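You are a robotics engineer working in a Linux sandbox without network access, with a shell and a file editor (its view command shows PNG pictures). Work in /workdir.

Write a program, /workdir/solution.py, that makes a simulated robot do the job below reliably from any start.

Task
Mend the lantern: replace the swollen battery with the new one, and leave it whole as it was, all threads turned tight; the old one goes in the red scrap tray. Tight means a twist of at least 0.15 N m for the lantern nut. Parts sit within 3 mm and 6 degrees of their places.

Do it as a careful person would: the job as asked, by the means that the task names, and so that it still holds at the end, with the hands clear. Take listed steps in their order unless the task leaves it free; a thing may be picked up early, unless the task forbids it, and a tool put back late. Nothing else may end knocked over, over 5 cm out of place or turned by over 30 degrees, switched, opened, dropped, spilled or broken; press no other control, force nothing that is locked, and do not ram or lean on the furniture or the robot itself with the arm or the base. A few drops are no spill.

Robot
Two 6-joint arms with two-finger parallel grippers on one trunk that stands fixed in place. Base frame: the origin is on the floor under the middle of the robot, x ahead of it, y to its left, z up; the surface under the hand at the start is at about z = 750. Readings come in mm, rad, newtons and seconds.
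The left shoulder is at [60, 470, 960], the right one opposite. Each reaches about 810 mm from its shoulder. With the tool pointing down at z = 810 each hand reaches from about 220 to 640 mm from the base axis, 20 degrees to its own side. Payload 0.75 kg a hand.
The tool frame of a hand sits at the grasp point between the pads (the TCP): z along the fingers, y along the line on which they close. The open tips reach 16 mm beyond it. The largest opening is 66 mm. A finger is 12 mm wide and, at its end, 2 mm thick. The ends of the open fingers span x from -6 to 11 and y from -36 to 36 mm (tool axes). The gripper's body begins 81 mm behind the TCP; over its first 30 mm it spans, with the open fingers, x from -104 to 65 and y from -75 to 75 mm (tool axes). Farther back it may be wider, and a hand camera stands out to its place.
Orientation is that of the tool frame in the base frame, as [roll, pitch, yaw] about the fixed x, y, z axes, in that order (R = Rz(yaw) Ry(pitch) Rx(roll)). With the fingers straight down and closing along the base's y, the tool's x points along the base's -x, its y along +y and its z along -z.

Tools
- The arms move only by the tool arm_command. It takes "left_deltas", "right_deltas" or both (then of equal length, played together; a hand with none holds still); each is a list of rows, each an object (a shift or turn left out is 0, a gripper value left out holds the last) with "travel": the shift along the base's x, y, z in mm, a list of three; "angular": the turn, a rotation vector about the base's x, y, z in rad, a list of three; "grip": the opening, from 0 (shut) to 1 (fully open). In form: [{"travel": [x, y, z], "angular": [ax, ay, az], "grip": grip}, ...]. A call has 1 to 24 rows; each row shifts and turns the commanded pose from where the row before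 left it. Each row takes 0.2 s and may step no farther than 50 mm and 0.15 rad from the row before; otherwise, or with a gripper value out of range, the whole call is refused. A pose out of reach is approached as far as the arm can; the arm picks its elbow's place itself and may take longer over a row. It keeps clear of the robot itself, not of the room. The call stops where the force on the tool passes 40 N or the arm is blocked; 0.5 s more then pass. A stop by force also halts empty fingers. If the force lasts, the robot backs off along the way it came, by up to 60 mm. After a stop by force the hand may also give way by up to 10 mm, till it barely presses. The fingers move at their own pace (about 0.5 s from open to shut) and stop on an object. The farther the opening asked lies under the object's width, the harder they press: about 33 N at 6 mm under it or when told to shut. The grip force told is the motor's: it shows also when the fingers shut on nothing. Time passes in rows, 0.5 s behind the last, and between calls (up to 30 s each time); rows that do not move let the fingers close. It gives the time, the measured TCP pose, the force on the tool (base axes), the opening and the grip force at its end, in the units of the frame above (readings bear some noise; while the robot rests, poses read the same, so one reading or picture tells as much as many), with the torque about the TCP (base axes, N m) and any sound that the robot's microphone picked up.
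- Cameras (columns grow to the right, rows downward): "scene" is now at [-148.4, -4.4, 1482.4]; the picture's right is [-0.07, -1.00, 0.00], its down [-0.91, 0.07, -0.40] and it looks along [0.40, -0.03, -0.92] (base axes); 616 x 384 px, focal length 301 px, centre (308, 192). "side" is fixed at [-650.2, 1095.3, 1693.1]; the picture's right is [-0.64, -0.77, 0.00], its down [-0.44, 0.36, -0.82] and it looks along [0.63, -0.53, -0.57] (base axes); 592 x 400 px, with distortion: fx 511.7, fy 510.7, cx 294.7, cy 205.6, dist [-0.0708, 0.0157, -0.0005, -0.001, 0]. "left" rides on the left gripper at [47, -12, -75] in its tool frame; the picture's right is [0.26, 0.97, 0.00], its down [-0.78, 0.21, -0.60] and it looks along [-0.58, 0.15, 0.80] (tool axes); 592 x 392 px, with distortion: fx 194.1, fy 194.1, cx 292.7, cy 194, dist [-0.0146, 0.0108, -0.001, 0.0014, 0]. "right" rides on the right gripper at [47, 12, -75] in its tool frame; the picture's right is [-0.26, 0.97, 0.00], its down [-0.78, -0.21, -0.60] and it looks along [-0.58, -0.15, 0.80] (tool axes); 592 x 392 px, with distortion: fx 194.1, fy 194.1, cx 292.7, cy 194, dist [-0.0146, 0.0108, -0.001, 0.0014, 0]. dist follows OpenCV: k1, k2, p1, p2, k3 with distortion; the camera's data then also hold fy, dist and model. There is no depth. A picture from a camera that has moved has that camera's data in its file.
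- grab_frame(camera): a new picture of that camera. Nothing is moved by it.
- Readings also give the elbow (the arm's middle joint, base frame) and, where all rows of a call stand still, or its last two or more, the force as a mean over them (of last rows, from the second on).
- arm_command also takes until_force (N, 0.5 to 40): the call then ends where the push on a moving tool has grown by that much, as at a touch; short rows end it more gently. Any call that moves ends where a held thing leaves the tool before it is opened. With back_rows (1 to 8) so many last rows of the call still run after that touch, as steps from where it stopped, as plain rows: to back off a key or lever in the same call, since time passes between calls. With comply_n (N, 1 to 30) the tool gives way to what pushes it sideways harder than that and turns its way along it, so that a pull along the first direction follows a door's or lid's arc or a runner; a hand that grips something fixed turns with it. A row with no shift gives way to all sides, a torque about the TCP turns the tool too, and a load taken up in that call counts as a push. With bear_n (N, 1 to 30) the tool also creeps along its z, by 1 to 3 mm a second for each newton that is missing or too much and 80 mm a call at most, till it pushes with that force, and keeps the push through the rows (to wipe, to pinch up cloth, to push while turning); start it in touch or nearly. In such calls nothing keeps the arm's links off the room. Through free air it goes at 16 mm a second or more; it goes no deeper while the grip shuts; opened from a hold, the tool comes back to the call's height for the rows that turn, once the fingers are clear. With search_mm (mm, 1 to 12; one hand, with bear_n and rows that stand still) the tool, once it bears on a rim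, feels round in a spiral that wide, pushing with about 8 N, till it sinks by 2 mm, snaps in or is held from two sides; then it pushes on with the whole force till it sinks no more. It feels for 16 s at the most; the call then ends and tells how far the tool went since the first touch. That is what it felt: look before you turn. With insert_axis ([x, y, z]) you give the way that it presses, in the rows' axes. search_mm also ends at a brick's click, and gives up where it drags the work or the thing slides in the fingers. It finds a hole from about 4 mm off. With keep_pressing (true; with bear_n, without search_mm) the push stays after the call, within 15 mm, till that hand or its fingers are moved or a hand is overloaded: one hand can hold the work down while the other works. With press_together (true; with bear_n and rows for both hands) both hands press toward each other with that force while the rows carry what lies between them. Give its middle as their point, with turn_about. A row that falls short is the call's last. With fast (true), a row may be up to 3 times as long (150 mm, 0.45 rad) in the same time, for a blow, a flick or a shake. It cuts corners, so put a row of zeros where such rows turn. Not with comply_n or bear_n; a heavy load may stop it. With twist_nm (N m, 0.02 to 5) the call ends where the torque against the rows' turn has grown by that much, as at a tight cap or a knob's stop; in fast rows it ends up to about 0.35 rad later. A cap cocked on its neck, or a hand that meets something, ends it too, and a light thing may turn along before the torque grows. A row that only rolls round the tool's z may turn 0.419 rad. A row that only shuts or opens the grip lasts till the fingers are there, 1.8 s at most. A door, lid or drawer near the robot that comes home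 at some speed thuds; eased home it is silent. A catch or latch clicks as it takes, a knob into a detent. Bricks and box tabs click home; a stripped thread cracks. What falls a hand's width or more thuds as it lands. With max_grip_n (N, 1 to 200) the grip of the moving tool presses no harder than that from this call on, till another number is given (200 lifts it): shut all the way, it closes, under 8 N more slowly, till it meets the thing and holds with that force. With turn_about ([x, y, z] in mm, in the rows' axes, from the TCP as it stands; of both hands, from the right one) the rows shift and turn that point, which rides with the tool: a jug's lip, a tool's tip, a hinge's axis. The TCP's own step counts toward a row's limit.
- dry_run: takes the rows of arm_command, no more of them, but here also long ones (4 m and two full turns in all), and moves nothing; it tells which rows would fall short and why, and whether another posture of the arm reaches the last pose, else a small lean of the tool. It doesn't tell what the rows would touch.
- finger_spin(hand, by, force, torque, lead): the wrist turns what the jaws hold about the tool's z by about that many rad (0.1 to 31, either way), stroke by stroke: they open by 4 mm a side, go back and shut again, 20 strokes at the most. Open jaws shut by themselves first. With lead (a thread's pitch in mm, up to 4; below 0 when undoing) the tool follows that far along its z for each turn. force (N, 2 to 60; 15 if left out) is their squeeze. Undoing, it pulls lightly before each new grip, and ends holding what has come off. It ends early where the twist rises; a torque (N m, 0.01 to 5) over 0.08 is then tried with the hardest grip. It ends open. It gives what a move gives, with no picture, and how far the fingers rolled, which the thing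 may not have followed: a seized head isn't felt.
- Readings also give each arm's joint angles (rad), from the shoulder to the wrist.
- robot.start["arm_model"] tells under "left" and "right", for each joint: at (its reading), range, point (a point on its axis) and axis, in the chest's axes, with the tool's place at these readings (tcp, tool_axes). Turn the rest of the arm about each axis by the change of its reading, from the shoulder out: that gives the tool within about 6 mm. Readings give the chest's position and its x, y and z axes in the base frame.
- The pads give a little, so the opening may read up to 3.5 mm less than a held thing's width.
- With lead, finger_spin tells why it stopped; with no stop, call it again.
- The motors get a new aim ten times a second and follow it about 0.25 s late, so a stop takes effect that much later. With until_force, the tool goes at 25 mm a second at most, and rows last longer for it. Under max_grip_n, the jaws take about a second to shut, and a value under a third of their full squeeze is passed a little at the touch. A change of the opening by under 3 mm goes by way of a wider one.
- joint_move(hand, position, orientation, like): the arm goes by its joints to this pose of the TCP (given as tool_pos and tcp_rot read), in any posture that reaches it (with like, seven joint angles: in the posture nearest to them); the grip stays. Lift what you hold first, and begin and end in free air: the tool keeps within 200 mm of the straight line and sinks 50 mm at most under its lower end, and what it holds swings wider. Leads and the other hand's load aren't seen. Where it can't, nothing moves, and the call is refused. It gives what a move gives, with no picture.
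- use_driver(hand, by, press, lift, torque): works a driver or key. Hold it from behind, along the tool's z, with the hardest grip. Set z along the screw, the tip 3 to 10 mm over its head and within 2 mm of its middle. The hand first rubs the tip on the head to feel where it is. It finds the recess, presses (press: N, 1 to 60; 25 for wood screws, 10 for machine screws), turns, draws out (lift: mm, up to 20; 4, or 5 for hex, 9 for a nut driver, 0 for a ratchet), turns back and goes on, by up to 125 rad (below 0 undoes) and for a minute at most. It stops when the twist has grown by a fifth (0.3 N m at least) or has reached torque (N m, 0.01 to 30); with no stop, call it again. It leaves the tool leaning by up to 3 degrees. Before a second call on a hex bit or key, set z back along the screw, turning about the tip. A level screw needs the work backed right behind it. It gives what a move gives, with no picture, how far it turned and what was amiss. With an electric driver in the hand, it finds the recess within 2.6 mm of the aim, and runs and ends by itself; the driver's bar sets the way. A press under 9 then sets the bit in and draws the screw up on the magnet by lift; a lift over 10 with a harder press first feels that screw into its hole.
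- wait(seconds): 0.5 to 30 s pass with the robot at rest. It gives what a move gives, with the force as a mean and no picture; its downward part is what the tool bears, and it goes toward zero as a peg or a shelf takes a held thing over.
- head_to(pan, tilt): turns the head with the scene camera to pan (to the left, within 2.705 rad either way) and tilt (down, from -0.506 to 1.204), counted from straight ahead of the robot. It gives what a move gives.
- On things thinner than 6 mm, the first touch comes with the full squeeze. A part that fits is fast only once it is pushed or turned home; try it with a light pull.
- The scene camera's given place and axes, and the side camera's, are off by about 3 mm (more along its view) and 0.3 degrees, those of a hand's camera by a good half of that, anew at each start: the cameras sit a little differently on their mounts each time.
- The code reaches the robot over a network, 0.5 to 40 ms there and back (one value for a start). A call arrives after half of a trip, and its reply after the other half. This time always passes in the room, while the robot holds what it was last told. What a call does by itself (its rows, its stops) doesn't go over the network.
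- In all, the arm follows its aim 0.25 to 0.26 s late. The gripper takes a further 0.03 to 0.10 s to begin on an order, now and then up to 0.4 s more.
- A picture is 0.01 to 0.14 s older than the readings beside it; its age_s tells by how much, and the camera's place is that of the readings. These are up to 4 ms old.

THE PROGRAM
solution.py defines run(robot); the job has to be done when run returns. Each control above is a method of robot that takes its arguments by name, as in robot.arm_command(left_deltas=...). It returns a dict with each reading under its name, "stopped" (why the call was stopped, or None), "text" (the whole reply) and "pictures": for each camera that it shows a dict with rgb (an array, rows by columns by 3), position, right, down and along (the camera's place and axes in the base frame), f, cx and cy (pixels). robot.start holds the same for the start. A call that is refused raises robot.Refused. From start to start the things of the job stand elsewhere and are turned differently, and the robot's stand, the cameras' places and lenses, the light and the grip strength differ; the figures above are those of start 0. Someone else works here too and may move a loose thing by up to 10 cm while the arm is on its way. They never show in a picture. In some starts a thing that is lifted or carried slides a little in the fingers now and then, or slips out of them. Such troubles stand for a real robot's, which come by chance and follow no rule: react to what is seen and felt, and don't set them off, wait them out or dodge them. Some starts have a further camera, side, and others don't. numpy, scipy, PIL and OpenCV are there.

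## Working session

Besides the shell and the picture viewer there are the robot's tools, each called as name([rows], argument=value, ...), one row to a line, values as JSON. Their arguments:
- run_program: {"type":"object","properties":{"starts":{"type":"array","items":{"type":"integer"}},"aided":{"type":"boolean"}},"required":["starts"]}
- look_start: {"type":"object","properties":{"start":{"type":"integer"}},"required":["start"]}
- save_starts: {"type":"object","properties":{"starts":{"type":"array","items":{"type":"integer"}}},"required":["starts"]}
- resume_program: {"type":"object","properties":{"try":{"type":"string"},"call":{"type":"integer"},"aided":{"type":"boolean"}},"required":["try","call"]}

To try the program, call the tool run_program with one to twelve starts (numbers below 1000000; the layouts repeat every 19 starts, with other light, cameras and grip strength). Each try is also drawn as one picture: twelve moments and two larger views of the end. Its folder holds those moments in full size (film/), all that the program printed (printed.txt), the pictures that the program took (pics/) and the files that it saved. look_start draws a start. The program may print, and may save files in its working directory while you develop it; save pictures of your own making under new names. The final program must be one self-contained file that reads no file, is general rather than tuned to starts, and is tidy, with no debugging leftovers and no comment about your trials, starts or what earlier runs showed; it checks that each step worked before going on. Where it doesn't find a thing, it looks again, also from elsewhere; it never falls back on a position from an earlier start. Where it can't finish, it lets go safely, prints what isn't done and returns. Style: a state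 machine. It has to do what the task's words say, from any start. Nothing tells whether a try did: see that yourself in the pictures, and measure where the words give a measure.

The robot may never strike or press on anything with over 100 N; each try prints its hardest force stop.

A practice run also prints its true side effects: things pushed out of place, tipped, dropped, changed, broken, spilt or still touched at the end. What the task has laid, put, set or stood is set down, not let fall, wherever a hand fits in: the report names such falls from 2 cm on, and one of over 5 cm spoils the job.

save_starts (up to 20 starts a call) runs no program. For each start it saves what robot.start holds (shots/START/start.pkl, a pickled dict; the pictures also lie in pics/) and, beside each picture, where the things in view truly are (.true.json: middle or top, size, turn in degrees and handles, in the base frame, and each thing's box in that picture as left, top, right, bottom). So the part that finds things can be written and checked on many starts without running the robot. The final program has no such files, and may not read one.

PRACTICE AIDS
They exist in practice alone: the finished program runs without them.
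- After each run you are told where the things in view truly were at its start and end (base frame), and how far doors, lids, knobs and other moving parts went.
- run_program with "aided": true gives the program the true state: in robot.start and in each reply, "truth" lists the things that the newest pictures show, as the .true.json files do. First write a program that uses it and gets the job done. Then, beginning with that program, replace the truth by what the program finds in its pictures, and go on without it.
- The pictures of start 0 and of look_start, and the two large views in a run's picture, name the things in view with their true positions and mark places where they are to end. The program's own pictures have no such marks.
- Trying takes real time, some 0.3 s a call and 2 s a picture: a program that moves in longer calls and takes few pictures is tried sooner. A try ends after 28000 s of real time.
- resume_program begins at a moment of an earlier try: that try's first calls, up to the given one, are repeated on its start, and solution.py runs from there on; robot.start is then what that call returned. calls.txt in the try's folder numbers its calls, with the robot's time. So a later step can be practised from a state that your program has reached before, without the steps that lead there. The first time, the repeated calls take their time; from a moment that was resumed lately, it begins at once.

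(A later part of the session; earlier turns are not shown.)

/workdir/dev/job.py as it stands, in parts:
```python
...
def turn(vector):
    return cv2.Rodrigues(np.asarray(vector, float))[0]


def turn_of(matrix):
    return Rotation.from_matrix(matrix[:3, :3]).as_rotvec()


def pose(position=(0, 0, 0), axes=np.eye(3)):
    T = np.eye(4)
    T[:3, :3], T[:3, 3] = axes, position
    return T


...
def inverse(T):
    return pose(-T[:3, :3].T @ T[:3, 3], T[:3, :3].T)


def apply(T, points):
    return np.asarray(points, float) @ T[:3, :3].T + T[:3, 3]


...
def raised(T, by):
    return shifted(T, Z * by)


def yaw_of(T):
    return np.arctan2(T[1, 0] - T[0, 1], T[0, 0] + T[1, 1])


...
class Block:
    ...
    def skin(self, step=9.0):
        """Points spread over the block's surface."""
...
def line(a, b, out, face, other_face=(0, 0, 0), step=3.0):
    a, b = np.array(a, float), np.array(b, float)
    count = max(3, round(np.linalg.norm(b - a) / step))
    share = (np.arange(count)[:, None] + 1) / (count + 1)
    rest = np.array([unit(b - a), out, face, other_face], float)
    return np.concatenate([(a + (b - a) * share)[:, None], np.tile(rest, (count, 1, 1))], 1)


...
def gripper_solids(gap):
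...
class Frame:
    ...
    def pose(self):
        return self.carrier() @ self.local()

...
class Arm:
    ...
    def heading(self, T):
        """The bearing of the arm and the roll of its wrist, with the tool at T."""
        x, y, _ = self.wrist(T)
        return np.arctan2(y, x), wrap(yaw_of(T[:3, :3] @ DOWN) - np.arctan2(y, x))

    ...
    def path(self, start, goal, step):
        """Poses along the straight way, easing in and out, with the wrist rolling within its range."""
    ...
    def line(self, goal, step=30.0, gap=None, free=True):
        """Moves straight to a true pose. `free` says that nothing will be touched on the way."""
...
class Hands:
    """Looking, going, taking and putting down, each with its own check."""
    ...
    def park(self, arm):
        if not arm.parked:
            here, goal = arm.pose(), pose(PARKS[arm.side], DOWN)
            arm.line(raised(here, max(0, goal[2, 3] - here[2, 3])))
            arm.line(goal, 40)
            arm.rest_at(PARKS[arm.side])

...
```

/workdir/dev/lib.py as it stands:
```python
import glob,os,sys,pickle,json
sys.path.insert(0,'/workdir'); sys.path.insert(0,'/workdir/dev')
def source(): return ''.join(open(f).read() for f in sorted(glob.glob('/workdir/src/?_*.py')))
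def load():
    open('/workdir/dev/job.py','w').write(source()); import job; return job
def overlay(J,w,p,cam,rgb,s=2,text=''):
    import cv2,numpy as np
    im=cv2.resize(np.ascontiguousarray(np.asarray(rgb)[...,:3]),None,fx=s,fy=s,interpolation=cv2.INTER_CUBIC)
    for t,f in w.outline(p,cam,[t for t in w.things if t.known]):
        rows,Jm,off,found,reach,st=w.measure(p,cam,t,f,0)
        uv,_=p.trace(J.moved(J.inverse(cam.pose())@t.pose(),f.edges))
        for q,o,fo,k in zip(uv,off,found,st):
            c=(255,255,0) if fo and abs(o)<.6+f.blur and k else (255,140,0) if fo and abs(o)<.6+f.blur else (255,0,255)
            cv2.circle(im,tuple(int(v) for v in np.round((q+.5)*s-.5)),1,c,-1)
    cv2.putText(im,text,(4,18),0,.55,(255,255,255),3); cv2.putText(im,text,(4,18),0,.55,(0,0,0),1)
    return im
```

```bash
cd /workdir; ls runs/023_start40 | head -30; grep -n "PRACTICE\|SETBACK\|RETRIEVED\|plan" runs/023_start40/log.txt | head -40; sed -n '/^#27[0-9] /p;/^#28[0-9] /p' runs/023_start40/raw.txt | cut -c1-330 | head -24; cat dev/mk.py dev/mkq.py dev/lg.sh
```

```text
calls.txt
ck_0000_survey.pkl
ck_0013_unscrew_nut.pkl
ck_0122_remove_globe.pkl
ck_0157_remove_deck.pkl
ck_0184_remove_deck.pkl
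ck_0215_find_old_battery.pkl
ck_0219_scrap_old_battery.pkl
ck_0254_scrap_old_battery.pkl
ck_0297_scrap_old_battery.pkl
ck_0340_scrap_old_battery.pkl
ck_0383_scrap_old_battery.pkl
ck_0426_scrap_old_battery.pkl
ck_0469_scrap_old_battery.pkl
ck_0512_scrap_old_battery.pkl
film
film.png
log.txt
ov
pics
printed.txt
raw.txt
solution.py
views.pkl
94:#106 t154   plan lantern nut ('left', 'lean 0.00', '[377.6  -3.5 756. ] y138.1 t0.0') 1.1s
113:#122 t175   plan lantern globe ('left', 'lean 0.00', '[273.6  61.3 756. ] y-132.1 t0.0') 2.8s
132:#139 t200   plan lantern globe ('left', 'lean 0.01', '[273.6  61.4 756. ] y-132.2 t0.0') 0.7s
153:#157 t221   plan lantern deck ('left', 'lean -0.40', '[274.1 251.7 756. ] y-87.2 t0.0') 0.6s
169:#173 t244 PRACTICE DROP deck lift 59 far 9
170:#173 t244 SETBACK remove_deck Setback('practice drop')
181:#184 t260 RETRIEVED lantern deck lantern base [348.9 122.  808.2] axis [ -1.  -1. 100.] truly ([349.0, 120.0, 845.0], 'yaw', -62.0, 'tilt', 0)
183:#184 t260   plan lantern deck ('left', 'lean -0.40', '[274.4 251.8 756. ] y-87.2 t0.0') 0.7s
201:#200 t280   plan lantern deck ('left', 'lean -0.41', '[274.4 251.8 756. ] y-87.3 t0.0') 0.5s
225:#219 t303   plan swollen battery None 0.0s
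226:#219 t303   plan swollen battery ('left', 'lean -0.20', '[267.3 -18.9 756. ] y-87.2 t0.0') 0.5s
241:#232 t321   plan swollen battery ('left', 'lean -0.19', '[267.3 -18.9 756. ] y-87.2 t0.0') 0.4s
243:#235 t327 PRACTICE DROP old lift 164 far 74
244:#235 t327 SETBACK scrap_old_battery Setback('practice drop')
259:#254 t380 RETRIEVED swollen battery None [236.6 118.3 768.3] axis [-100.    6.    1.] truly ([236.0, 116.0, 770.0], 'yaw', 3.0, 'tilt', 85)
261:#254 t380   plan swollen battery ('left', 'lean -0.80', '[ 385.6 -140.4  754. ] y-29.7 t0.0') 0.1s
296:#288 t424 SETBACK scrap_old_battery Setback('the fingers were held up over the swollen battery')
304:#297 t439   plan swollen battery ('left', 'lean -0.80', '[ 390.5 -138.9  754. ] y-29.9 t0.0') 0.1s
339:#331 t477 SETBACK scrap_old_battery Setback('the fingers were held up over the swollen battery')
347:#340 t491   plan swollen battery ('left', 'lean -0.80', '[ 374.4 -136.8  754. ] y-29.8 t0.0') 0.1s
382:#374 t529 SETBACK scrap_old_battery Setback('the fingers were held up over the swollen battery')
390:#383 t544   plan swollen battery ('left', 'lean -0.80', '[ 374.4 -137.   754. ] y-29.8 t0.0') 0.1s
425:#417 t582 SETBACK scrap_old_battery Setback('the fingers were held up over the swollen battery')
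433:#426 t596   plan swollen battery ('left', 'lean -0.80', '[ 374.5 -137.2  754. ] y-29.8 t0.0') 0.1s
468:#460 t634 SETBACK scrap_old_battery Setback('the fingers were held up over the swollen battery')
476:#469 t648   plan swollen battery ('left', 'lean -0.80', '[ 374.6 -137.2  754. ] y-29.7 t0.0') 0.1s
511:#503 t686 SETBACK scrap_old_battery Setback('the fingers were held up over the swollen battery')
519:#512 t701   plan swollen battery ('left', 'lean -0.80', '[ 374.6 -137.3  754. ] y-29.7 t0.0') 0.1s
554:#546 t739 SETBACK scrap_old_battery Setback('the fingers were held up over the swollen battery')
#270 l n2 d[-0.1  0.5 -0.8] a[2. 0. 0.] -> [233.6, 142.5, 827.5] j[1431  354 2135 -958  883 -899] g42.8 F[0.5, 1.0, 4.6] T0.04 
#271 l n2 d[-0.1  0.5 -0.8] a[ 3.  0. -0.] -> [233.6, 142.5, 827.4] j[1431  354 2135 -958  883 -899] g42.8 F[1.2, 1.3, 4.2] T0.06 
#272 l n2 d[-0.1  0.5 -0.6] a[2. 0. 0.] -> [233.6, 142.5, 827.4] j[1431  354 2135 -958  883 -899] g42.8 F[0.5, 1.2, 4.5] T0.07 
#274 l n2 d[-0.3  0.  -0.1] a[ 0.  2. -2.] -> [233.6, 142.0, 827.2] j[1429  356 2135 -958  880 -901] g42.8 F[2.3, -3.7, 3.6] T0.22 
#275 l n2 d[ 0.2  0.4 -0.1] a[1. 0. 1.] -> [233.5, 141.9, 826.9] j[1429  356 2135 -958  878 -899] g42.8 F[1.9, -5.1, 4.3] T0.22 
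#276 l n2 d[ 0.   0.3 -0.1] a[1. 0. 0.] -> [233.5, 142.1, 826.8] j[1429  354 2136 -958  876 -897] g42.8 F[2.9, -4.2, 3.3] T0.26 
#277 l n2 d[-1.6 -0.6 -0.1] a[ 1.  0. -5.] -> [233.4, 142.2, 826.8] j[1429  354 2136 -958  876 -897] g42.8 F[3.0, -4.0, 3.3] T0.39 
#278 l n2 d[ 1.5  1.  -0.1] a[0. 0. 5.] -> [233.4, 142.2, 826.7] j[1429  354 2136 -958  876 -897] g42.8 F[0.6, -4.8, 3.1] T0.32 
#279 l n2 d[-1.6 -0.7 -0.1] a[ 0.  0. -5.] -> [233.2, 141.9, 826.3] j[1429  354 2136 -960  874 -895] g42.8 F[3.3, -6.3, 4.4] T0.34 
#281 l n2 d[ 2.2 -4.8  2.3] a[-14.  -0.   4.] -> [233.1, 141.9, 826.3] j[1429  354 2136 -960  873 -895] g42.8 F[1.2, 2.0, 3.5] T0.02 
#282 l n2 d[-0.1 -0.  -0. ] a[ 0.  0. -0.] -> [233.0, 141.5, 826.5] j[1429  354 2136 -960  873 -899] g42.8 F[-0.6, 6.1, 3.5] T-0.07 
#283 l n2 d[-0.9  5.3 -2.4] a[13.  2. -0.] -> [232.9, 141.7, 826.4] j[1429  354 2136 -958  873 -901] g42.8 F[3.3, -6.9, 3.3] T0.18 
#284 l n2 d[ 0.7 -5.7  2.5] a[-14.  -2.  -0.] -> [232.7, 141.9, 826.5] j[1431  354 2136 -958  874 -899] g42.8 F[2.6, 4.3, 3.5] T-0.1 
#285 l n2 d[ 0.7  6.5 -2.6] a[14.  2.  5.] -> [232.8, 142.1, 826.5] j[1429  354 2136 -956  874 -899] g42.8 F[2.9, -4.1, 3.5] T0.02 
#286 l n2 d[-1.6 -0.7 -0. ] a[ 0.  0. -5.] -> [232.7, 142.3, 826.4] j[1429  354 2136 -955  876 -899] g42.8 F[2.9, -2.0, 3.0] T-0.04 
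#287 l n5 d[  1.7  -4.8 -15. ] a[-13.  -7.   3.] -> [232.4, 142.8, 826.3] j[1429  354 2136 -951  876 -899] g42.8 F[1.9, -3.7, 3.4] T0.32 SHORT time: 421.8
#288 l n11 d[ 0.1  0.1 -5.3] a[ 0. -2.  0.] -> [231.9, 145.0, 826.2] j[1429  349 2147 -955  871 -918] g42.8 F[-3.0, 8.7, 6.4] T-0.06 SHORT time: 424.1
#289 l n1 d[-1.9  1.7 39.1] a[  8.  12. -17.] -> [230.5, 147.9, 851.6] j[ 1429   278  2135  -880   932 -1045] g42.8 F[0.1, 2.4, -5.2] T-0.13 
import sys
from lib import *
load()
extra=sys.argv[1] if len(sys.argv)>1 else ''
open('/workdir/solution.py','w').write(f'''import sys
sys.path.insert(0,'/workdir/dev')
import job as J, hooks
def run(robot):
    hooks.install(J,robot,{extra}).run()
''')
"""mkq.py 'dict(...)' ... : one set of hook options for each start of the next batch"""
import sys,shutil
from lib import *
load(); shutil.rmtree('/workdir/dev/queue',ignore_errors=True); os.mkdir('/workdir/dev/queue')
for k,a in enumerate(sys.argv[1:]): open(f'/workdir/dev/queue/{k:02d}.todo','w').write(a)
open('/workdir/solution.py','w').write('''import sys,glob,os
sys.path.insert(0,'/workdir/dev')
import job as J, hooks
def run(robot):
    opt='dict()'
    for f in sorted(glob.glob('/workdir/dev/queue/*.todo')):
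        try: os.rename(f,f+'ne'); opt=open(f+'ne').read(); break
        except OSError: pass
    print(opt)
    hooks.install(J,robot,**eval(opt)).run()
''')
#!/bin/bash
# lg.sh run from to [pattern to drop] ; K = things to keep in looks
awk -F'[# ]' -v a=$2 -v b=$3 '($2>=a && $2<=b) || (/STOP/ && $5>=a && $5<=b)' /workdir/runs/$1/log.txt | grep -Ev "${4:-  line}" | K="$K" python3 -c "
import sys,re,os
K=os.environ['K'].split()
for l in sys.stdin:
    l=l.rstrip()
    if '|' in l:
        a,b=l.split('|'); a=re.sub(r' [0-9.]+s \$','',a)
        it=re.findall(r'[a-z]+(?:\[[^]]*\]-?\d+(?: tilt\d+/\d+)?|\?)',b)
        l=a+' | '+' '.join(i for i in it if (any(i.startswith(k) for k in K) if K else not i.startswith('tray')))
    l=re.sub(r'\. ',' ',l); l=re.sub(r'\.\]',']',l); l=re.sub(r'  +',' ',l).replace('[ ','[').replace(' ]',']'); l=re.sub(r' t\d+ ',' ',l,count=1)
    print(l.replace('(the readings are from after the stop); the commanded pose is now the measured one','')[:${W:-170}])"
```

```bash
cd /workdir; python3 -c "
import pickle,glob
s=pickle.load(open(sorted(glob.glob('shots/*/start.pkl'))[0],'rb'))
print(s['arm_model']['left'])
"; grep -A12 "^#287 " runs/023_start40/raw.txt | cut -c1-300 | head -14; sed -n 259,297p runs/023_start40/log.txt | cut -c1-200
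```

```text
{'at': [0.01937, -0.15237, 0.0, 1.60308, -0.00157, 1.6996, 0.01798], 'range': [[-3.05433, 3.05433], [-1.81514, 1.22173], [0.0, 0.0], [0.03491, 3.10669], [-3.05433, 3.05433], [-1.8326, 2.19911], [-3.05433, 3.05433]], 'point': [[60.0, 470.0, -48.1], [60.0, 470.0, 0.0], [60.0, 470.0, 0.0], [73.3, 469.7, 305.6], [271.8, 465.9, 329.5], [371.1, 464.0, 341.5], [370.2, 464.1, 236.8]], 'axis': [[0.0, 0.0, -1.0], [0.0194, 0.9998, 0.0], [0.0, 0.0, 0.0], [0.0194, 0.9998, 0.0], [-0.9926, 0.0192, -0.1198], [0.0192, 0.9998, 0.0015], [0.0087, -0.0017, 1.0]], 'slides': [False, False, False, False, False, False, False], 'tcp': [369.4, 464.3, 141.8], 'tool_axes': [[-1.0, 0.0005, 0.0079], [0.0005, 1.0, 0.0017], [-0.0079, 0.0017, -1.0]]}
#287 l n5 d[  1.7  -4.8 -15. ] a[-13.  -7.   3.] -> [232.4, 142.8, 826.3] j[1429  354 2136 -951  876 -899] g42.8 F[1.9, -3.7, 3.4] T0.32 SHORT time: 421.8
left_tool_pos: [232.4, 142.8, 826.3]
left_tcp_rot: [3.134, -0.676, 0.099]
left_force: [1.9, -3.7, 3.4]
left_wrist_torque: [0.05, 0.55, 0.32]
left_finger_gap: 42.8
left_gripper_force: 0.1
l
#288 l n11 d[ 0.1  0.1 -5.3] a[ 0. -2.  0.] -> [231.9, 145.0, 826.2] j[1429  349 2147 -955  871 -918] g42.8 F[-3.0, 8.7, 6.4] T-0.06 SHORT time: 424.1
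left_tool_pos: [231.9, 145.0, 826.2]
left_tcp_rot: [-3.131, -0.674, 0.07]
left_force: [-3.0, 8.7, 6.4]
left_wrist_torque: [0.06, 0.45, -0.06]
#254 t380 RETRIEVED swollen battery None [236.6 118.3 768.3] axis [-100.    6.    1.] truly ([236.0, 116.0, 770.0], 'yaw', 3.0, 'tilt', 85)
#254 t380 STATE scrap_old_battery
#254 t380   plan swollen battery ('left', 'lean -0.80', '[ 385.6 -140.4  754. ] y-29.7 t0.0') 0.1s
#256 t394     line l [ 221.3  119.2 1026.9] err [-0.2  0.9 -3.4] [7. 1. 1.] F [0.0, -9.2, 1.4]
#257 t394   look l [ 221.   121.1 1022.7] y176.7 t43.3 g42.8 0.4s | board[0.4 2.2 0.5]-0 tray[ 8.6 -1.6  0. ]-0 base[1.1 2.4 0.5]-1 globe[-0.1  2.6 -0. ]0 nut[ 0.8  0.7 -0. ]0 new[1.7 2.9 0. ]-1 swo[ 
#258 t396     line l [221.2 119.3 819.8] err [ 1.9  0.8 16.1] [-0. -3.  3.] F [0.7, -3.0, 4.3]
#259 t396   look l [223.5 120.5 835.7] y177.2 t43.3 g42.8 0.4s | board[0.4 2.2 0.5]-0 tray[ 8.7 -1.9  0. ]-0 base[1.  2.4 0.5]-1 deck[1.1 3.5 0. ]-0 globe[-0.2  2.4 -0. ]0 nut[-0.2  1.4 -0. ]0 new[1.7
#260 t398     line l [221.1 119.5 820.8] err [ 1.9  1.  11.8] [ 6. -6.  3.] F [0.0, -4.1, 0.1]
#261 t398     line l [221.1 119.5 820.8] err [ 1.3  0.9 11.2] [ 6. -3. -2.] F [0.4, -2.2, 0.4]
#262 t400     line l [221.1 119.5 820.8] err [ 0.8 -0.1 10.6] [ 5. -1. -5.] F [-0.9, 6.8, 2.8]
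#263 t400     line l [221.1 119.5 820.8] err [ 0.3 -0.1 10.1] [ 2.  3. -3.] F [0.4, -1.0, 1.4]
#264 t401     line l [221.1 119.5 820.8] err [ 0.3  0.2 10.1] [ 3.  3. -1.] F [0.8, 0.7, 3.5]
#265 t402     line l [221.1 119.5 820.8] err [ 0.3  0.2 10. ] [ 3.  3. -2.] F [0.5, 1.5, 3.6]
#266 t402   look l [221.7 119.3 830.9] y176.6 t41.6 g42.8 0.4s | board[0.4 2.2 0.5]-0 tray[ 8.7 -2.   0. ]-0 base[1.  2.4 0.5]-1 deck[1.1 3.5 0. ]-0 globe[-0.2  2.3 -0. ]0 nut[-0.3  1.4 -0. ]0 new[1.7
#267 t404     line l [221.1 119.5 820.8] err [ 0.4 -0.2 10. ] [ 4. -2. -4.] F [1.3, 1.2, 4.5]
#268 t405     line l [221.1 119.5 820.8] err [ 0.4 -0.2  9.9] [ 4. -2. -4.] F [0.8, 1.6, 4.5]
#269 t406     line l [221.1 119.5 820.8] err [ 0.4 -0.2  9.8] [ 4. -2. -4.] F [1.6, 1.2, 3.9]
#270 t407     line l [221.1 119.5 820.8] err [ 0.4 -0.2  9.8] [ 4. -2. -4.] F [0.5, 1.0, 4.6]
#271 t408     line l [221.1 119.5 820.8] err [ 0.4 -0.2  9.7] [ 4. -2. -4.] F [1.2, 1.3, 4.2]
#272 t408     line l [221.1 119.5 820.8] err [ 0.4 -0.2  9.7] [ 4. -2. -4.] F [0.5, 1.2, 4.5]
#273 t408   look l [221.5 119.4 830.5] y176.5 t41.6 g42.8 0.4s | board[0.4 2.2 0.5]-0 tray[ 8.7 -2.   0. ]-0 base[1.  2.4 0.5]-1 deck[1.1 3.5 0. ]-0 globe[-0.2  2.3 -0. ]0 nut[-0.4  1.4 -0. ]0 new[1.7
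#274 t410     line l [221.1 119.5 820.9] err [ 0.4 -0.6  9.5] [ 2. -1. -5.] F [2.3, -3.7, 3.6]
#275 t411     line l [221.1 119.5 820.9] err [ 0.3 -0.6  9.1] [ 2. -0. -5.] F [1.9, -5.1, 4.3]
#276 t412     line l [221.1 119.5 820.9] err [ 0.3 -0.4  9. ] [ 2. -0. -3.] F [2.9, -4.2, 3.3]
#277 t413     line l [221.1 119.5 820.9] err [ 0.2 -0.3  9. ] [ 0. -0. -3.] F [3.0, -4.0, 3.3]
#278 t414     line l [221.1 119.5 820.9] err [ 0.2 -0.3  8.9] [ 0.  2. -3.] F [0.6, -4.8, 3.1]
#279 t415     line l [221.1 119.5 820.9] err [-0.1 -0.6  8.5] [-1.  2. -6.] F [3.3, -6.3, 4.4]
#280 t415   look l [221.1 119.  829.5] y176.5 t41.3 g42.8 0.4s | board[0.4 2.2 0.5]-0 tray[ 8.7 -2.1  0. ]-0 base[0.4 2.2 0.5]-1 deck[1.  3.6 0. ]-0 globe[-0.2  2.3 -0. ]0 nut[-0.4  1.4 -0. ]0 new[1.7
#281 t416     line l [221.  119.5 820.9] err [-0.1 -0.5  8.6] [-1.  1. -6.] F [1.2, 2.0, 3.5]
#282 t417     line l [221.  119.5 820.9] err [-0.2 -0.9  8.8] [ 0.  0. -7.] F [-0.6, 6.1, 3.5]
#283 t418     line l [221.  119.5 820.9] err [-0.3 -0.7  8.7] [ 0.  0. -7.] F [3.3, -6.9, 3.3]
#284 t419     line l [221.  119.5 820.9] err [-0.4 -0.5  8.8] [ 2.  0. -6.] F [2.6, 4.3, 3.5]
#285 t420     line l [221.  119.5 820.9] err [-0.3 -0.3  8.8] [ 2.  0. -5.] F [2.9, -4.1, 3.5]
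#286 t421     line l [221.  119.5 820.9] err [-0.3 -0.   8.7] [ 2.  2. -3.] F [2.9, -2.0, 3.0]
#287 t422     line l [221.  119.5 802.9] err [-0.6  0.5 26.6] [ 1.  3. -0.] F [1.9, -3.7, 3.4]
#288 t424     line l [221.  119.5 797.4] err [-1.   2.7 32. ] [ 16.   5. -18.] F [-3.0, 8.7, 6.4]
#288 t424   lower 22.0..0.0 -> 48.5
#288 t424 SETBACK scrap_old_battery Setback('the fingers were held up over the swollen battery')
#288 t424 RECOVER
```

```bash
cd /workdir; cat > solution.py <<'E'
import numpy as np, pickle
from scipy.spatial.transform import Rotation as R
DOWN=np.diag([-1.,1,-1])
def run(robot):
    out=[]; s=robot.start
    for side,ys in (('left',(-30,50,130,220)),('right',(-150,-50,40))):
        pos=(300.,430.,1100.) if side=='right' else (300.,-430.,1100.)
        robot.joint_move(hand='left' if side=='right' else 'right',position=list(pos),orientation=[np.pi,0,np.pi])
        for y in ys:
          r=robot.joint_move(hand=side,position=[330.,float(y),1000.],orientation=[np.pi,0,np.pi])
          p0=np.array([330.,y,1000]); 
          for yaw in ((np.pi*0.95,0,np.pi/2) if side=='left' else (-np.pi*.95,0)):
            for lean in (0.4,0.8):
              for x in (230,270,310):
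                # tool leaning back toward the robot
                A=R.from_rotvec([0,-lean,0]).as_matrix()
                yw=-yaw*np.sign(1) 
                rows=[dict(angular=[0,0,yw]),dict(angular=[0,-lean,0]),dict(travel=[x-330.,0,0]),dict(travel=[0,0,-100]),dict(travel=[0,0,-70]),dict(travel=[0,0,-50])]
                try: d=robot.dry_run(**{side+'_deltas':rows}); t=d['text']; k={a:b for a,b in d.items() if a not in('text','pictures')}
                except Exception as e: t=repr(e); k={}
                out.append((side,y,yaw,lean,x,t,k))
    pickle.dump(out,open('dry.pkl','wb'))
E
```

```text
(no output)
```

run_program(starts=[40])

```text
start 40: the program crashed; ended at 2 s after 2 calls; force stops 0; side effects: none; picture: runs/024_start40/film.png
truly, at the start (base frame, mm): lantern base middle [352.0, 116.0, 830.0], turned -62.0 degrees; new battery middle [365.0, 225.0, 788.0], turned -45.0 degrees; lantern deck middle [353.0, 117.0, 845.0], turned -62.0 degrees; lantern globe middle [353.0, 117.0, 864.0], turned -62.0 degrees; lantern nut middle [353.0, 117.0, 906.0], turned -62.0 degrees; red scrap tray inside top [377.0, -139.0, 754.0], turned -97.0 degrees; red scrap tray middle [377.0, -139.0, 765.0], turned -97.0 degrees; tweezers middle [479.0, 22.0, 755.0], turned 76.0 degrees; tweezer leaf middle [481.0, 9.0, 754.0], turned to -0.0 degrees (shut 0.0, open 4.0); blue repair board middle [328.0, 162.0, 754.0], turned -87.0 degrees; driver chip middle [483.0, 130.0, 751.0], turned -50.0 degrees; red probe lead middle [505.0, 112.0, 753.0]; red test probe middle [544.0, 96.0, 755.0], turned 97.0 degrees; empty bulb housing middle [550.0, -222.0, 769.0], turned 71.0 degrees; desoldering pump middle [606.0, -125.0, 763.0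], turned -173.0 degrees
truly, at the end (base frame, mm): lantern base middle [352.0, 116.0, 830.0], turned -62.0 degrees; new battery middle [365.0, 225.0, 788.0], turned -45.0 degrees; lantern deck middle [353.0, 117.0, 845.0], turned -62.0 degrees; lantern globe middle [353.0, 117.0, 864.0], turned -62.0 degrees; lantern nut middle [353.0, 117.0, 906.0], turned -62.0 degrees; red scrap tray inside top [377.0, -139.0, 754.0], turned -97.0 degrees; short stand iron plug middle [487.0, -530.0, 801.0], turned 90.0 degrees; iron strip switch middle [486.0, -475.0, 781.0], turned to -12.0 degrees (shut -12.0, open 12.0); spring stand iron plug middle [487.0, -590.0, 801.0], turned 90.0 degrees; blue repair board middle [328.0, 162.0, 754.0], turned -87.0 degrees; driver chip middle [483.0, 130.0, 751.0], turned -50.0 degrees; worn green sponge middle [618.0, -412.0, 780.0]; red scrap tray middle [377.0, -139.0, 765.0], turned -97.0 degrees
truly, parts that move: tweezer leaf turns from 0 (shut) to 4 (open) degrees: -0 at the start, -0 to -0 on the way, -0 at the end; iron strip switch turns from -12 (shut) to 12 (open) degrees: -12 at the start, -12 to -12 on the way, -12 at the end
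Traceback (most recent call last):
  File "solution.py", line 10, in run
    r=robot.joint_move(hand=side,position=[330.,float(y),1000.],orientation=[np.pi,0,np.pi])
Refused: it found no way there; nothing moved
```

```bash
cd /workdir; cat > solution.py <<'E'
import sys; sys.path.insert(0,'/workdir/dev')
import numpy as np, pickle, job as J
def run(robot):
    out=[]; h=J.Hands(robot)
    for a in h.arms[::-1]: h.park(a)
    for arm,ys in ((h.left,(-30,50,130,220)),(h.right,(-150,-50,40))):
        for y in ys:
          for roll in (2.3,0,-2.3):
            P=J.pose((330,y,1040),J.DOWN); P=J.pose((330,y,1040),J.turn(J.Z*(arm.heading(P)[0]+roll))@J.DOWN)
            try: arm.line(P,45)
            except Exception as e: print(e)
            for lean in (0.4,0.8):
              for x in (230,270,310):
                rows=[dict(travel=[x-330.,0,0]),dict(angular=[0,-lean,0]),dict(travel=[0,0,-140]),dict(travel=[0,0,-70]),dict(travel=[0,0,-50])]
                try: d=robot.dry_run(**{arm.side+'_deltas':rows}); t=d['text']; k={a:b for a,b in d.items() if a not in('text','pictures','truth')}
                except Exception as e: t=repr(e); k={}
                out.append((arm.side,y,roll,lean,x,t,k,arm.reading))
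        h.park(arm)
    pickle.dump(out,open('dry.pkl','wb'))
E
cd dev; python -c "
from lib import *
load()"
```

```text
(no output)
```

run_program(starts=[40], aided=true)

```text
start 40: the program ran to its end; ended at 145 s after 166 calls; force stops 0; side effects: none; picture: runs/025_start40/film.png
truly, at the start (base frame, mm): lantern base middle [352.0, 116.0, 830.0], turned -62.0 degrees; new battery middle [365.0, 225.0, 788.0], turned -45.0 degrees; lantern deck middle [353.0, 117.0, 845.0], turned -62.0 degrees; lantern globe middle [353.0, 117.0, 864.0], turned -62.0 degrees; lantern nut middle [353.0, 117.0, 906.0], turned -62.0 degrees; red scrap tray inside top [377.0, -139.0, 754.0], turned -97.0 degrees; red scrap tray middle [377.0, -139.0, 765.0], turned -97.0 degrees; tweezers middle [479.0, 22.0, 755.0], turned 76.0 degrees; tweezer leaf middle [481.0, 9.0, 754.0], turned to -0.0 degrees (shut 0.0, open 4.0); blue repair board middle [328.0, 162.0, 754.0], turned -87.0 degrees; driver chip middle [483.0, 130.0, 751.0], turned -50.0 degrees; red probe lead middle [505.0, 112.0, 753.0]; red test probe middle [544.0, 96.0, 755.0], turned 97.0 degrees; empty bulb housing middle [550.0, -222.0, 769.0], turned 71.0 degrees; desoldering pump middle [606.0, -125.0, 763.0], turned -173.0 degrees
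truly, at the end (base frame, mm): lantern base middle [352.0, 116.0, 830.0], turned -62.0 degrees; new battery middle [365.0, 225.0, 788.0], turned -45.0 degrees; lantern deck middle [353.0, 117.0, 845.0], turned -62.0 degrees; lantern globe middle [353.0, 117.0, 864.0], turned -62.0 degrees; lantern nut middle [353.0, 117.0, 906.0], turned -62.0 degrees; red scrap tray inside top [377.0, -139.0, 754.0], turned -97.0 degrees; lantern leaflet middle [305.0, 608.0, 883.0], turned -89.0 degrees; short stand iron plug middle [487.0, -530.0, 801.0], turned 90.0 degrees; iron strip switch middle [486.0, -475.0, 781.0], turned to -12.0 degrees (shut -12.0, open 12.0); spring stand iron plug middle [487.0, -590.0, 801.0], turned 90.0 degrees; black crocodile clip middle [473.0, 561.0, 754.0], turned 176.0 degrees; green hook clip middle [489.0, 605.0, 753.0], turned 99.0 degrees; yellow hook clip middle [501.0, 607.0, 753.0], turned 96.0 degrees; red hook clip middle [515.0, 596.0, 753.0], turned 103.0 degrees; black tester clip middle [546.0, 309.0, 755.0], turned -56.0 degrees; green hook clip lead middle [571.0, 450.0, 752.0]
truly, parts that move: tweezer leaf turns from 0 (shut) to 4 (open) degrees: -0 at the start, -0 to -0 on the way, -0 at the end; iron strip switch turns from -12 (shut) to 12 (open) degrees: -12 at the start, -12 to -12 on the way, -12 at the end
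```

```bash
cd /workdir; python3 -c "
import pickle,re,numpy as np,collections
o=pickle.load(open('runs/025_start40/dry.pkl','rb'))
print(o[0][5]); print(o[0][6]); 
bad=[x for x in o if 'short' in x[5]]
print(len(o),len(bad)); print(bad[0][5],bad[0][6]); print(bad[5][5])
c=collections.Counter(re.sub(r'[-\d.]+','N',x[5])[:200] for x in o); 
for k,v in c.most_common(8): print(v,k)
"
```

```text
left hand would fall short: row 4, 5 (row 4: the arm would meet the robot's body; short by 27.0 mm and 0.0 rad; no clear posture reaches the last pose from here)
{'stopped': None, 'left hand would fall short': "row 4, 5 (row 4: the arm would meet the robot's body; short by 27.0 mm and 0.0 rad; no clear posture reaches the last pose from here)"}
126 97
left hand would fall short: row 4, 5 (row 4: the arm would meet the robot's body; short by 27.0 mm and 0.0 rad; no clear posture reaches the last pose from here) {'stopped': None, 'left hand would fall short': "row 4, 5 (row 4: the arm would meet the robot's body; short by 27.0 mm and 0.0 rad; no clear posture reaches the last pose from here)"}
left hand would fall short: row 4, 5 (row 4: the arm would meet the robot's body; short by 14.0 mm and 0.0 rad; no clear posture reaches the last pose from here)
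29 every row is in reach
16 left hand would fall short: row N (row N: the arm would meet the robot's body; short by N mm and N rad; no clear posture reaches the last pose from here; it does with the tool turned by [N, N, N] rad 
15 right hand would fall short: row N (row N: the arm would meet the robot's body; short by N mm and N rad; no clear posture reaches the last pose from here; it does with the tool turned by [N, N, N] rad
9 left hand would fall short: row N, N (row N: the arm would meet the robot's body; short by N mm and N rad; no clear posture reaches the last pose from here; it does with the tool turned by [N, N, N] r
7 left hand would fall short: row N, N (row N: the arm would meet the robot's body; short by N mm and N rad; no clear posture reaches the last pose from here)
7 right hand would fall short: row N, N (row N: the arm would meet the robot's body; short by N mm and N rad; no clear posture reaches the last pose from here; it does with the tool turned by [N, N, N] 
7 right hand would fall short: row N, N (row N: the arm would meet the robot's body; short by N mm and N rad; no clear posture reaches the last pose from here)
4 left hand would fall short: row N, N, N (row N: joint N at its end (N is at the shoulder); short by N mm and N rad; no clear posture reaches the last pose from here)
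```

```bash
cd /workdir; python3 -c "
import pickle,re,numpy as np,collections
o=pickle.load(open('runs/025_start40/dry.pkl','rb'))
d=collections.OrderedDict()
for side,y,roll,lean,x,t,k,T in o:
    m=re.search(r'\(row (\d): (.*?)[;(].*?short by ([\d.]+)',t)
    s='ok' if not m else m[1]+('B' if 'body' in m[2] else m[2][:7].replace('joint ','J'))+'/'+m[3].split('.')[0]
    d.setdefault((side,y,roll,round(np.degrees(np.arctan2(T[1,0],T[0,0])))),[]).append(f'{s:10s}')
print(' '*24,[(l,x) for l in (.4,.8) for x in (230,270,310)])
for k,v in d.items(): print(f'{str(k):26s}',*v)
"
```

```text
                         [(0.4, 230), (0.4, 270), (0.4, 310), (0.8, 230), (0.8, 270), (0.8, 310)]
('left', -30, 2.3, -110)   4B/27      5B/43      ok         3J6/48     3J6/24     4J6/65    
('left', -30, 0, 119)      4B/14      5B/30      ok         4B/21      4B/9       5B/34     
('left', -30, -2.3, -14)   5B/34      ok         ok         5B/50      5B/50      5B/52     
('left', 50, 2.3, -105)    5B/43      ok         ok         3J6/94     3J6/68     3J6/37    
('left', 50, 0, 123)       5B/49      5B/5       ok         4B/16      5B/42      ok        
('left', 50, -2.3, -9)     5B/13      ok         ok         4B/4       4B/4       4B/6      
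('left', 130, 2.3, -100)   4J6/34     5J6/40     ok         2J6/1      3J6/126    3J6/96    
('left', 130, 0, 128)      5B/52      5B/8       ok         4B/18      5B/45      ok        
('left', 130, -2.3, -3)    ok         ok         ok         4B/6       4B/6       4B/7      
('left', 220, 2.3, -91)    3J6/12     4J6/34     5J6/47     2J6/1      2J6/1      3J6/130   
('left', 220, 0, 137)      5B/46      ok         ok         4B/14      5B/40      ok        
('left', 220, -2.3, 5)     5B/4       5B/4       5B/4       4B/9       4B/9       4B/10     
('right', -150, 2.3, 1)    5B/8       5B/8       5B/6       4B/11      4B/11      4B/13     
('right', -150, 0, -130)   5B/45      ok         ok         4B/14      5B/40      ok        
('right', -150, -2.3, 98)  4J6/48     5J6/51     5J6/11     2J6/1      3J6/137    3J6/106   
('right', -50, 2.3, 9)     5B/21      5B/8       5B/7       4B/11      4B/11      4B/13     
('right', -50, 0, -123)    4B/9       5B/16      ok         4B/27      4B/6       ok        
('right', -50, -2.3, 106)  5B/50      5B/8       ok         3J6/94     3J6/68     3J6/41    
('right', 40, 2.3, 14)     5B/39      ok         ok         5B/51      5B/51      5B/52     
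('right', 40, 0, -118)     4B/29      5B/44      ok         4B/33      4B/20      5B/48     
('right', 40, -2.3, 110)   4B/20      5B/36      ok         3J6/45     3J6/13     4J6/60    
```

View /workdir/start0/pics/000_side.png

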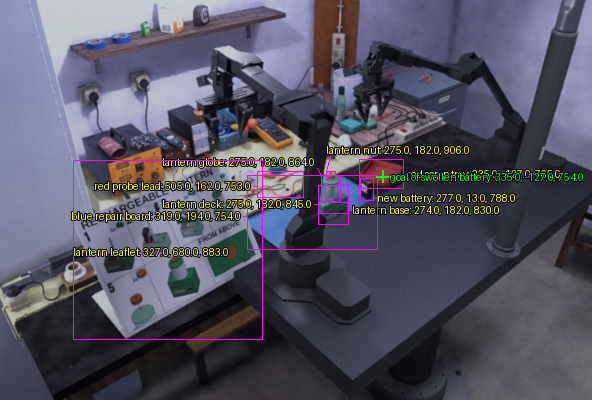

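```bash
cd /workdir/dev; cat > t_body.py <<'E'
import pickle,re,numpy as np
from lib import *
J=load()
np.set_printoptions(suppress=True,precision=0,linewidth=200)
o=pickle.load(open('../runs/025_start40/dry.pkl','rb'))
C=np.array([(x,y,-81) for x in (-104,65) for y in (-75,75)])
for side,y,roll,lean,x,t,k,T in o:
    m=re.search(r'\(row (\d): (.*?)[;(].*?short by ([\d.]+)',t)
    if not m or 'body' not in m[2]: continue
    z=T[2,3]-[0,0,0,140,210,260][int(m[1])]+float(m[3])
    P=J.pose((T[0,3]+x-330,T[1,3],z),J.turn(-J.Y*lean)@T[:3,:3])
    c=J.apply(P,C); c=c[np.argmin(c[:,2])]
    if y in (-30,130,220,-150): print(side[0],y,roll,lean,x,'tcp',P[:3,3],'corner',c,'flange',J.apply(P,[0,0,-130]),'wrist',J.apply(P,[0,0,-200]))
E
python t_body.py
```

```text
l -30 2.3 0.4 230 tcp [212.   2. 850.] corner [ 95. -35. 889.] flange [161.   1. 970.] wrist [ 134.    1. 1034.]
l -30 2.3 0.4 270 tcp [252.   2. 816.] corner [135. -35. 855.] flange [201.   1. 936.] wrist [ 174.    1. 1000.]
l -30 0 0.4 230 tcp [210.   5. 852.] corner [ 89.  27. 888.] flange [158.   6. 971.] wrist [ 131.    7. 1036.]
l -30 0 0.4 270 tcp [250.   5. 818.] corner [129.  27. 854.] flange [198.   6. 937.] wrist [ 171.    7. 1002.]
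l -30 0 0.8 230 tcp [210.   5. 859.] corner [ 84.  27. 845.] flange [116.   6. 949.] wrist [ 65.   7. 997.]
l -30 0 0.8 270 tcp [250.   5. 847.] corner [124.  27. 833.] flange [156.   6. 937.] wrist [105.   7. 985.]
l -30 0 0.8 310 tcp [290.   5. 822.] corner [164.  27. 808.] flange [196.   6. 912.] wrist [145.   7. 960.]
l -30 -2.3 0.4 230 tcp [211.   3. 808.] corner [ 70. -47. 837.] flange [161.   2. 928.] wrist [134.   1. 993.]
l -30 -2.3 0.8 230 tcp [211.   3. 824.] corner [ 70. -47. 796.] flange [118.   2. 915.] wrist [ 68.   1. 964.]
l -30 -2.3 0.8 270 tcp [251.   3. 824.] corner [110. -47. 796.] flange [158.   2. 915.] wrist [108.   1. 964.]
l -30 -2.3 0.8 310 tcp [291.   3. 826.] corner [150. -47. 798.] flange [198.   2. 917.] wrist [148.   1. 966.]
l 130 0 0.4 230 tcp [229. 130. 833.] corner [106. 135. 869.] flange [179. 130. 953.] wrist [ 152.  130. 1017.]
l 130 0 0.4 270 tcp [269. 130. 789.] corner [146. 135. 825.] flange [219. 130. 909.] wrist [192. 130. 973.]
l 130 0 0.8 230 tcp [229. 130. 849.] corner [102. 135. 834.] flange [136. 130. 940.] wrist [ 86. 130. 989.]
l 130 0 0.8 270 tcp [269. 130. 826.] corner [142. 135. 811.] flange [176. 130. 917.] wrist [126. 130. 966.]
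l 130 -2.3 0.8 230 tcp [230. 130. 837.] corner [ 96.  61. 816.] flange [136. 130. 928.] wrist [ 86. 130. 977.]
l 130 -2.3 0.8 270 tcp [270. 130. 837.] corner [136.  61. 816.] flange [176. 130. 928.] wrist [126. 130. 977.]
l 130 -2.3 0.8 310 tcp [310. 130. 838.] corner [176.  61. 817.] flange [216. 130. 929.] wrist [166. 130. 978.]
l 220 0 0.4 230 tcp [229. 219. 827.] corner [107. 209. 863.] flange [178. 219. 947.] wrist [ 151.  219. 1011.]
l 220 0 0.8 230 tcp [229. 219. 845.] corner [102. 209. 831.] flange [136. 219. 936.] wrist [ 85. 219. 984.]
l 220 0 0.8 270 tcp [269. 219. 821.] corner [142. 209. 807.] flange [176. 219. 912.] wrist [125. 219. 960.]
l 220 -2.3 0.4 230 tcp [230. 219. 785.] corner [ 96. 284. 817.] flange [179. 219. 905.] wrist [152. 220. 970.]
l 220 -2.3 0.4 270 tcp [270. 219. 785.] corner [136. 284. 817.] flange [219. 219. 905.] wrist [192. 220. 970.]
l 220 -2.3 0.4 310 tcp [310. 219. 785.] corner [176. 284. 817.] flange [259. 219. 905.] wrist [232. 220. 970.]
l 220 -2.3 0.8 230 tcp [230. 219. 840.] corner [ 95. 284. 818.] flange [136. 219. 931.] wrist [ 86. 220. 980.]
l 220 -2.3 0.8 270 tcp [270. 219. 840.] corner [135. 284. 818.] flange [176. 219. 931.] wrist [126. 220. 980.]
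l 220 -2.3 0.8 310 tcp [310. 219. 841.] corner [175. 284. 819.] flange [216. 219. 932.] wrist [166. 220. 981.]
r -150 2.3 0.4 230 tcp [ 229. -150.  787.] corner [101. -76. 820.] flange [ 179. -149.  907.] wrist [ 152. -148.  971.]
r -150 2.3 0.4 270 tcp [ 269. -150.  787.] corner [141. -76. 820.] flange [ 219. -149.  907.] wrist [ 192. -148.  971.]
r -150 2.3 0.4 310 tcp [ 309. -150.  785.] corner [181. -76. 818.] flange [ 259. -149.  905.] wrist [ 232. -148.  969.]
r -150 2.3 0.8 230 tcp [ 229. -150.  840.] corner [ 98. -76. 820.] flange [ 136. -149.  931.] wrist [  86. -148.  979.]
r -150 2.3 0.8 270 tcp [ 269. -150.  840.] corner [138. -76. 820.] flange [ 176. -149.  931.] wrist [ 126. -148.  979.]
r -150 2.3 0.8 310 tcp [ 309. -150.  842.] corner [178. -76. 822.] flange [ 216. -149.  933.] wrist [ 166. -148.  981.]
r -150 0 0.4 230 tcp [ 231. -148.  825.] corner [ 108. -150.  860.] flange [ 180. -149.  944.] wrist [ 153. -149. 1009.]
r -150 0 0.8 230 tcp [ 231. -148.  844.] corner [ 103. -150.  829.] flange [ 137. -149.  934.] wrist [  87. -149.  983.]
r -150 0 0.8 270 tcp [ 271. -148.  820.] corner [ 143. -150.  805.] flange [ 177. -149.  910.] wrist [ 127. -149.  959.]
```

```bash
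cd /workdir; cat > solution.py <<'E'
import sys; sys.path.insert(0,'/workdir/dev')
import numpy as np, pickle, job as J
def run(robot):
    out=[]; h=J.Hands(robot); rng=np.random.default_rng(0)
    for a in h.arms[::-1]: h.park(a)
    for arm,ys in ((h.left,(60,250)),(h.right,(-100,))):
        for y in ys:
          for roll in np.linspace(-2.4,2.4,7):
            P=J.pose((330,y,1000),J.DOWN); P=J.pose((330,y,1000),J.turn(J.Z*(arm.heading(P)[0]+roll))@J.DOWN)
            try: arm.line(P,45)
            except Exception as e: print(e)
            for k in range(22):
                lean=rng.choice([0,0,-.2,-.4,.2,.4,-.8,.8]); x=rng.uniform(170,290 if abs(lean)<.5 else 380)
                C=arm.command; G=J.pose((x,C[1,3],930),C[:3,:3]@J.turn(J.Y*lean))
                rows=[dict(travel=(G-C)[:3,3].tolist(),angular=J.turn_of(G@J.inverse(C)).tolist()),dict(travel=[0,0,-180])]
                try: t=robot.dry_run(**{arm.side+'_deltas':rows})['text']
                except Exception as e: t=repr(e)
                out.append((arm.side,G,lean,t))
        h.park(arm)
    pickle.dump(out,open('dry.pkl','wb'))
E
```

```text
(no output)
```

run_program(starts=[40], aided=true)

```text
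start 40: the program ran to its end; ended at 101 s after 498 calls; force stops 0; side effects: none; picture: runs/026_start40/film.png
truly, at the start (base frame, mm): lantern base middle [352.0, 116.0, 830.0], turned -62.0 degrees; new battery middle [365.0, 225.0, 788.0], turned -45.0 degrees; lantern deck middle [353.0, 117.0, 845.0], turned -62.0 degrees; lantern globe middle [353.0, 117.0, 864.0], turned -62.0 degrees; lantern nut middle [353.0, 117.0, 906.0], turned -62.0 degrees; red scrap tray inside top [377.0, -139.0, 754.0], turned -97.0 degrees; red scrap tray middle [377.0, -139.0, 765.0], turned -97.0 degrees; tweezers middle [479.0, 22.0, 755.0], turned 76.0 degrees; tweezer leaf middle [481.0, 9.0, 754.0], turned to -0.0 degrees (shut 0.0, open 4.0); blue repair board middle [328.0, 162.0, 754.0], turned -87.0 degrees; driver chip middle [483.0, 130.0, 751.0], turned -50.0 degrees; red probe lead middle [505.0, 112.0, 753.0]; red test probe middle [544.0, 96.0, 755.0], turned 97.0 degrees; empty bulb housing middle [550.0, -222.0, 769.0], turned 71.0 degrees; desoldering pump middle [606.0, -125.0, 763.0], turned -173.0 degrees
truly, at the end (base frame, mm): lantern base middle [352.0, 116.0, 830.0], turned -62.0 degrees; new battery middle [365.0, 225.0, 788.0], turned -45.0 degrees; lantern deck middle [353.0, 117.0, 845.0], turned -62.0 degrees; lantern globe middle [353.0, 117.0, 864.0], turned -62.0 degrees; lantern nut middle [353.0, 117.0, 906.0], turned -62.0 degrees; red scrap tray inside top [377.0, -139.0, 754.0], turned -97.0 degrees; lantern leaflet middle [305.0, 608.0, 883.0], turned -89.0 degrees; short stand iron plug middle [487.0, -530.0, 801.0], turned 90.0 degrees; iron strip switch middle [486.0, -475.0, 781.0], turned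 to -12.0 degrees (shut -12.0, open 12.0); spring stand iron plug middle [487.0, -590.0, 801.0], turned 90.0 degrees; black crocodile clip middle [473.0, 561.0, 754.0], turned 176.0 degrees; green hook clip middle [489.0, 605.0, 753.0], turned 99.0 degrees; yellow hook clip middle [501.0, 607.0, 753.0], turned 96.0 degrees; red hook clip middle [515.0, 596.0, 753.0], turned 103.0 degrees; black tester clip middle [546.0, 309.0, 755.0], turned -56.0 degrees; green hook clip lead middle [571.0, 450.0, 752.0]
truly, parts that move: tweezer leaf turns from 0 (shut) to 4 (open) degrees: -0 at the start, -0 to -0 on the way, -0 at the end; iron strip switch turns from -12 (shut) to 12 (open) degrees: -12 at the start, -12 to -12 on the way, -12 at the end
```

```bash
cd /workdir/dev; cat > t_body.py <<'E'
import pickle,re,numpy as np
from lib import *
from scipy.optimize import least_squares
J=load()
np.set_printoptions(suppress=True,precision=0,linewidth=200)
o=pickle.load(open('../runs/026_start40/dry.pkl','rb'))
lim=[];free=[]
for side,G,lean,t in o:
    m=re.search(r'\(row (\d): (.*?)[;(].*?short by ([\d.]+)',t)
    if not m: free.append(J.raised(G,-180))
    elif m[1]=='2' and 'body' in m[2]: lim.append(J.raised(G,-180+float(m[3])))
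lim=np.array(lim);free=np.array(free);print(len(o),len(lim),len(free))
def clear(p,T):
    S=p[2:].reshape(-1,3); c=np.einsum('nij,sj->nsi',T[:,:3,:3],np.c_[S[:,0],0*S[:,0],S[:,1]])+T[:,None,:3,3]
    d=np.stack([c[...,0]-p[0],c[...,2]-p[1]],-1)
    return (np.linalg.norm(np.maximum(d,0),axis=-1)+np.minimum(d.max(-1),0)-S[:,2]).min(1)
rng=np.random.default_rng(0)
for n in (1,2,3):
  best=None
  for k in range(25):
    p=np.r_[130,790,np.c_[rng.uniform(-90,40,n),rng.uniform(-140,0,n),rng.uniform(30,90,n)].ravel()]
    r=least_squares(lambda p:np.r_[clear(p,lim),np.minimum(clear(p,free),0)],p,loss='soft_l1',f_scale=3)
    if best is None or r.cost<best.cost: best=r
  e=clear(best.x,lim); print(n,best.x,np.percentile(e,[0,5,25,50,75,95,100]),np.percentile(clear(best.x,free),[0,5,25]))
pickle.dump((lim,free),open('body.pkl','wb'))
v=lim[lim[:,2,2]<-.995]
for T in v[np.argsort(v[:,0,3])][::2]: print(T[:3,3],round(np.degrees(J.yaw_of(T@J.pose(axes=J.DOWN)))),end=' | ')
E
OMP_NUM_THREADS=1 python t_body.py
```

```text
462 274 173
1 [164. 817.  -2. -37.  78.] [-40. -20.  -4.   0.   6.  15.  73.] [-31. -14.  15.]
2 [253. 897.  -2. -75. -12.   2.  -3. -37.] [-23. -15.  -2.   0.   3.  13.  53.] [-22.  -7.  17.]
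3 [ 258.  895.    2.  -67.  -19.    3.    3.  -42.  -85. -122.  -26.] [-25. -15.  -2.   0.   2.  10.  56.] [-17.  -7.  12.]
[170. 250. 857.] -131 | [171. -99. 855.] 100 | [172.  61. 857.] -56 | [177.  61. 857.] -148 | [178.  61. 857.] -56 | [180. 249. 858.] 7 | [ 192. -102.  855.] -38 | [193. -97. 855.] -84 | [193.  60. 857.] 81 | [196. -99. 831.] -168 | [197. 249. 858.] 53 | [201.  61. 857.] -56 | [204. 250. 858.] -85 | [208. -97. 798.] 8 | [209. 250. 858.] -85 | [214.  59. 851.] -102 | [217. 249. 846.] 99 | [ 218. -101.  819.] 146 | [221. 250. 827.] -131 | [222. -97. 770.] 8 | [ 226. -101.  806.] 146 | [232.  61. 813.] -56 | [ 234. -101.  809.] 54 | [237. 248. 793.] -39 | [238. 250. 803.] -85 | [239. 249. 799.] 53 | [244.  61. 785.] -56 | [245. -99. 767.] 100 | [250. -99. 767.] 100 | [251. -99. 767.] 100 | [253. 249. 768.] 99 | 
```

```bash
cd /workdir/dev; cat > t_body2.py <<'E'
import pickle,numpy as np
from lib import *
from scipy.optimize import least_squares
J=load()
np.set_printoptions(suppress=True,precision=0,linewidth=200)
lim,free=pickle.load(open('body.pkl','rb'))
def clear(p,T,P):
    c=np.einsum('nij,sj->nsi',T[:,:3,:3],P)+T[:,None,:3,3]
    d=np.stack([c[...,0]-p[0],c[...,2]-p[1]],-1)
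    return (np.linalg.norm(np.maximum(d,0),axis=-1)+np.minimum(d.max(-1),0)-p[2]).min(1)
S=J.gripper_solids(66)
for name,P in (('all',np.concatenate([s.skin(12) for s in S])),('fingers',np.concatenate([s.skin(12) for s in S[1:]]))):
    r=least_squares(lambda p:np.r_[clear(p,lim,P),np.minimum(clear(p,free,P),0)],[150,800,20],loss='soft_l1',f_scale=3)
    e=clear(r.x,lim,P); print(name,r.x,np.percentile(e,[0,5,25,50,75,95,100]),np.percentile(clear(r.x,free,P),[0,5,25]))
    lean=np.round(np.arcsin(lim[:,2,0]),1)
    for l in np.unique(lean): print('  ',l,(lean==l).sum(),np.percentile(e[lean==l],[0,25,50,75,100]))
E
OMP_NUM_THREADS=1 python t_body2.py
```

```text
all [ 277.  950. -113.] [-22. -12.  -3.   1.   4.   8.  50.] [-29.  -9.   2.]
   -0.8 21 [-22.  -8.  -1.   0.   3.]
   -0.4 39 [-7.  1.  2.  4.  8.]
   -0.2 37 [-8. -4.  1.  4.  8.]
   -0.0 61 [-11.   1.   3.   5.   9.]
   0.2 47 [-13.  -3.   2.   4.   8.]
   0.4 44 [-17.  -6.   1.   4.   7.]
   0.8 25 [-11.  -9.  -2.   0.  50.]
fingers [ 941. 1612. -773.] [-14. -10.  -3.   0.   3.  21.  69.] [-11.  -0.  16.]
   -0.8 21 [-13.  -9.  -2.  -1.  40.]
   -0.4 39 [-10.  -1.   0.   2.   5.]
   -0.2 37 [-12.  -8.  -0.   2.   6.]
   -0.0 61 [-14.  -3.   1.   2.   7.]
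   0.2 47 [-10.  -1.   1.   2.  59.]
   0.4 44 [-12.  -1.   1.   3.  28.]
   0.8 25 [-5. -2. -1.  5. 69.]
```

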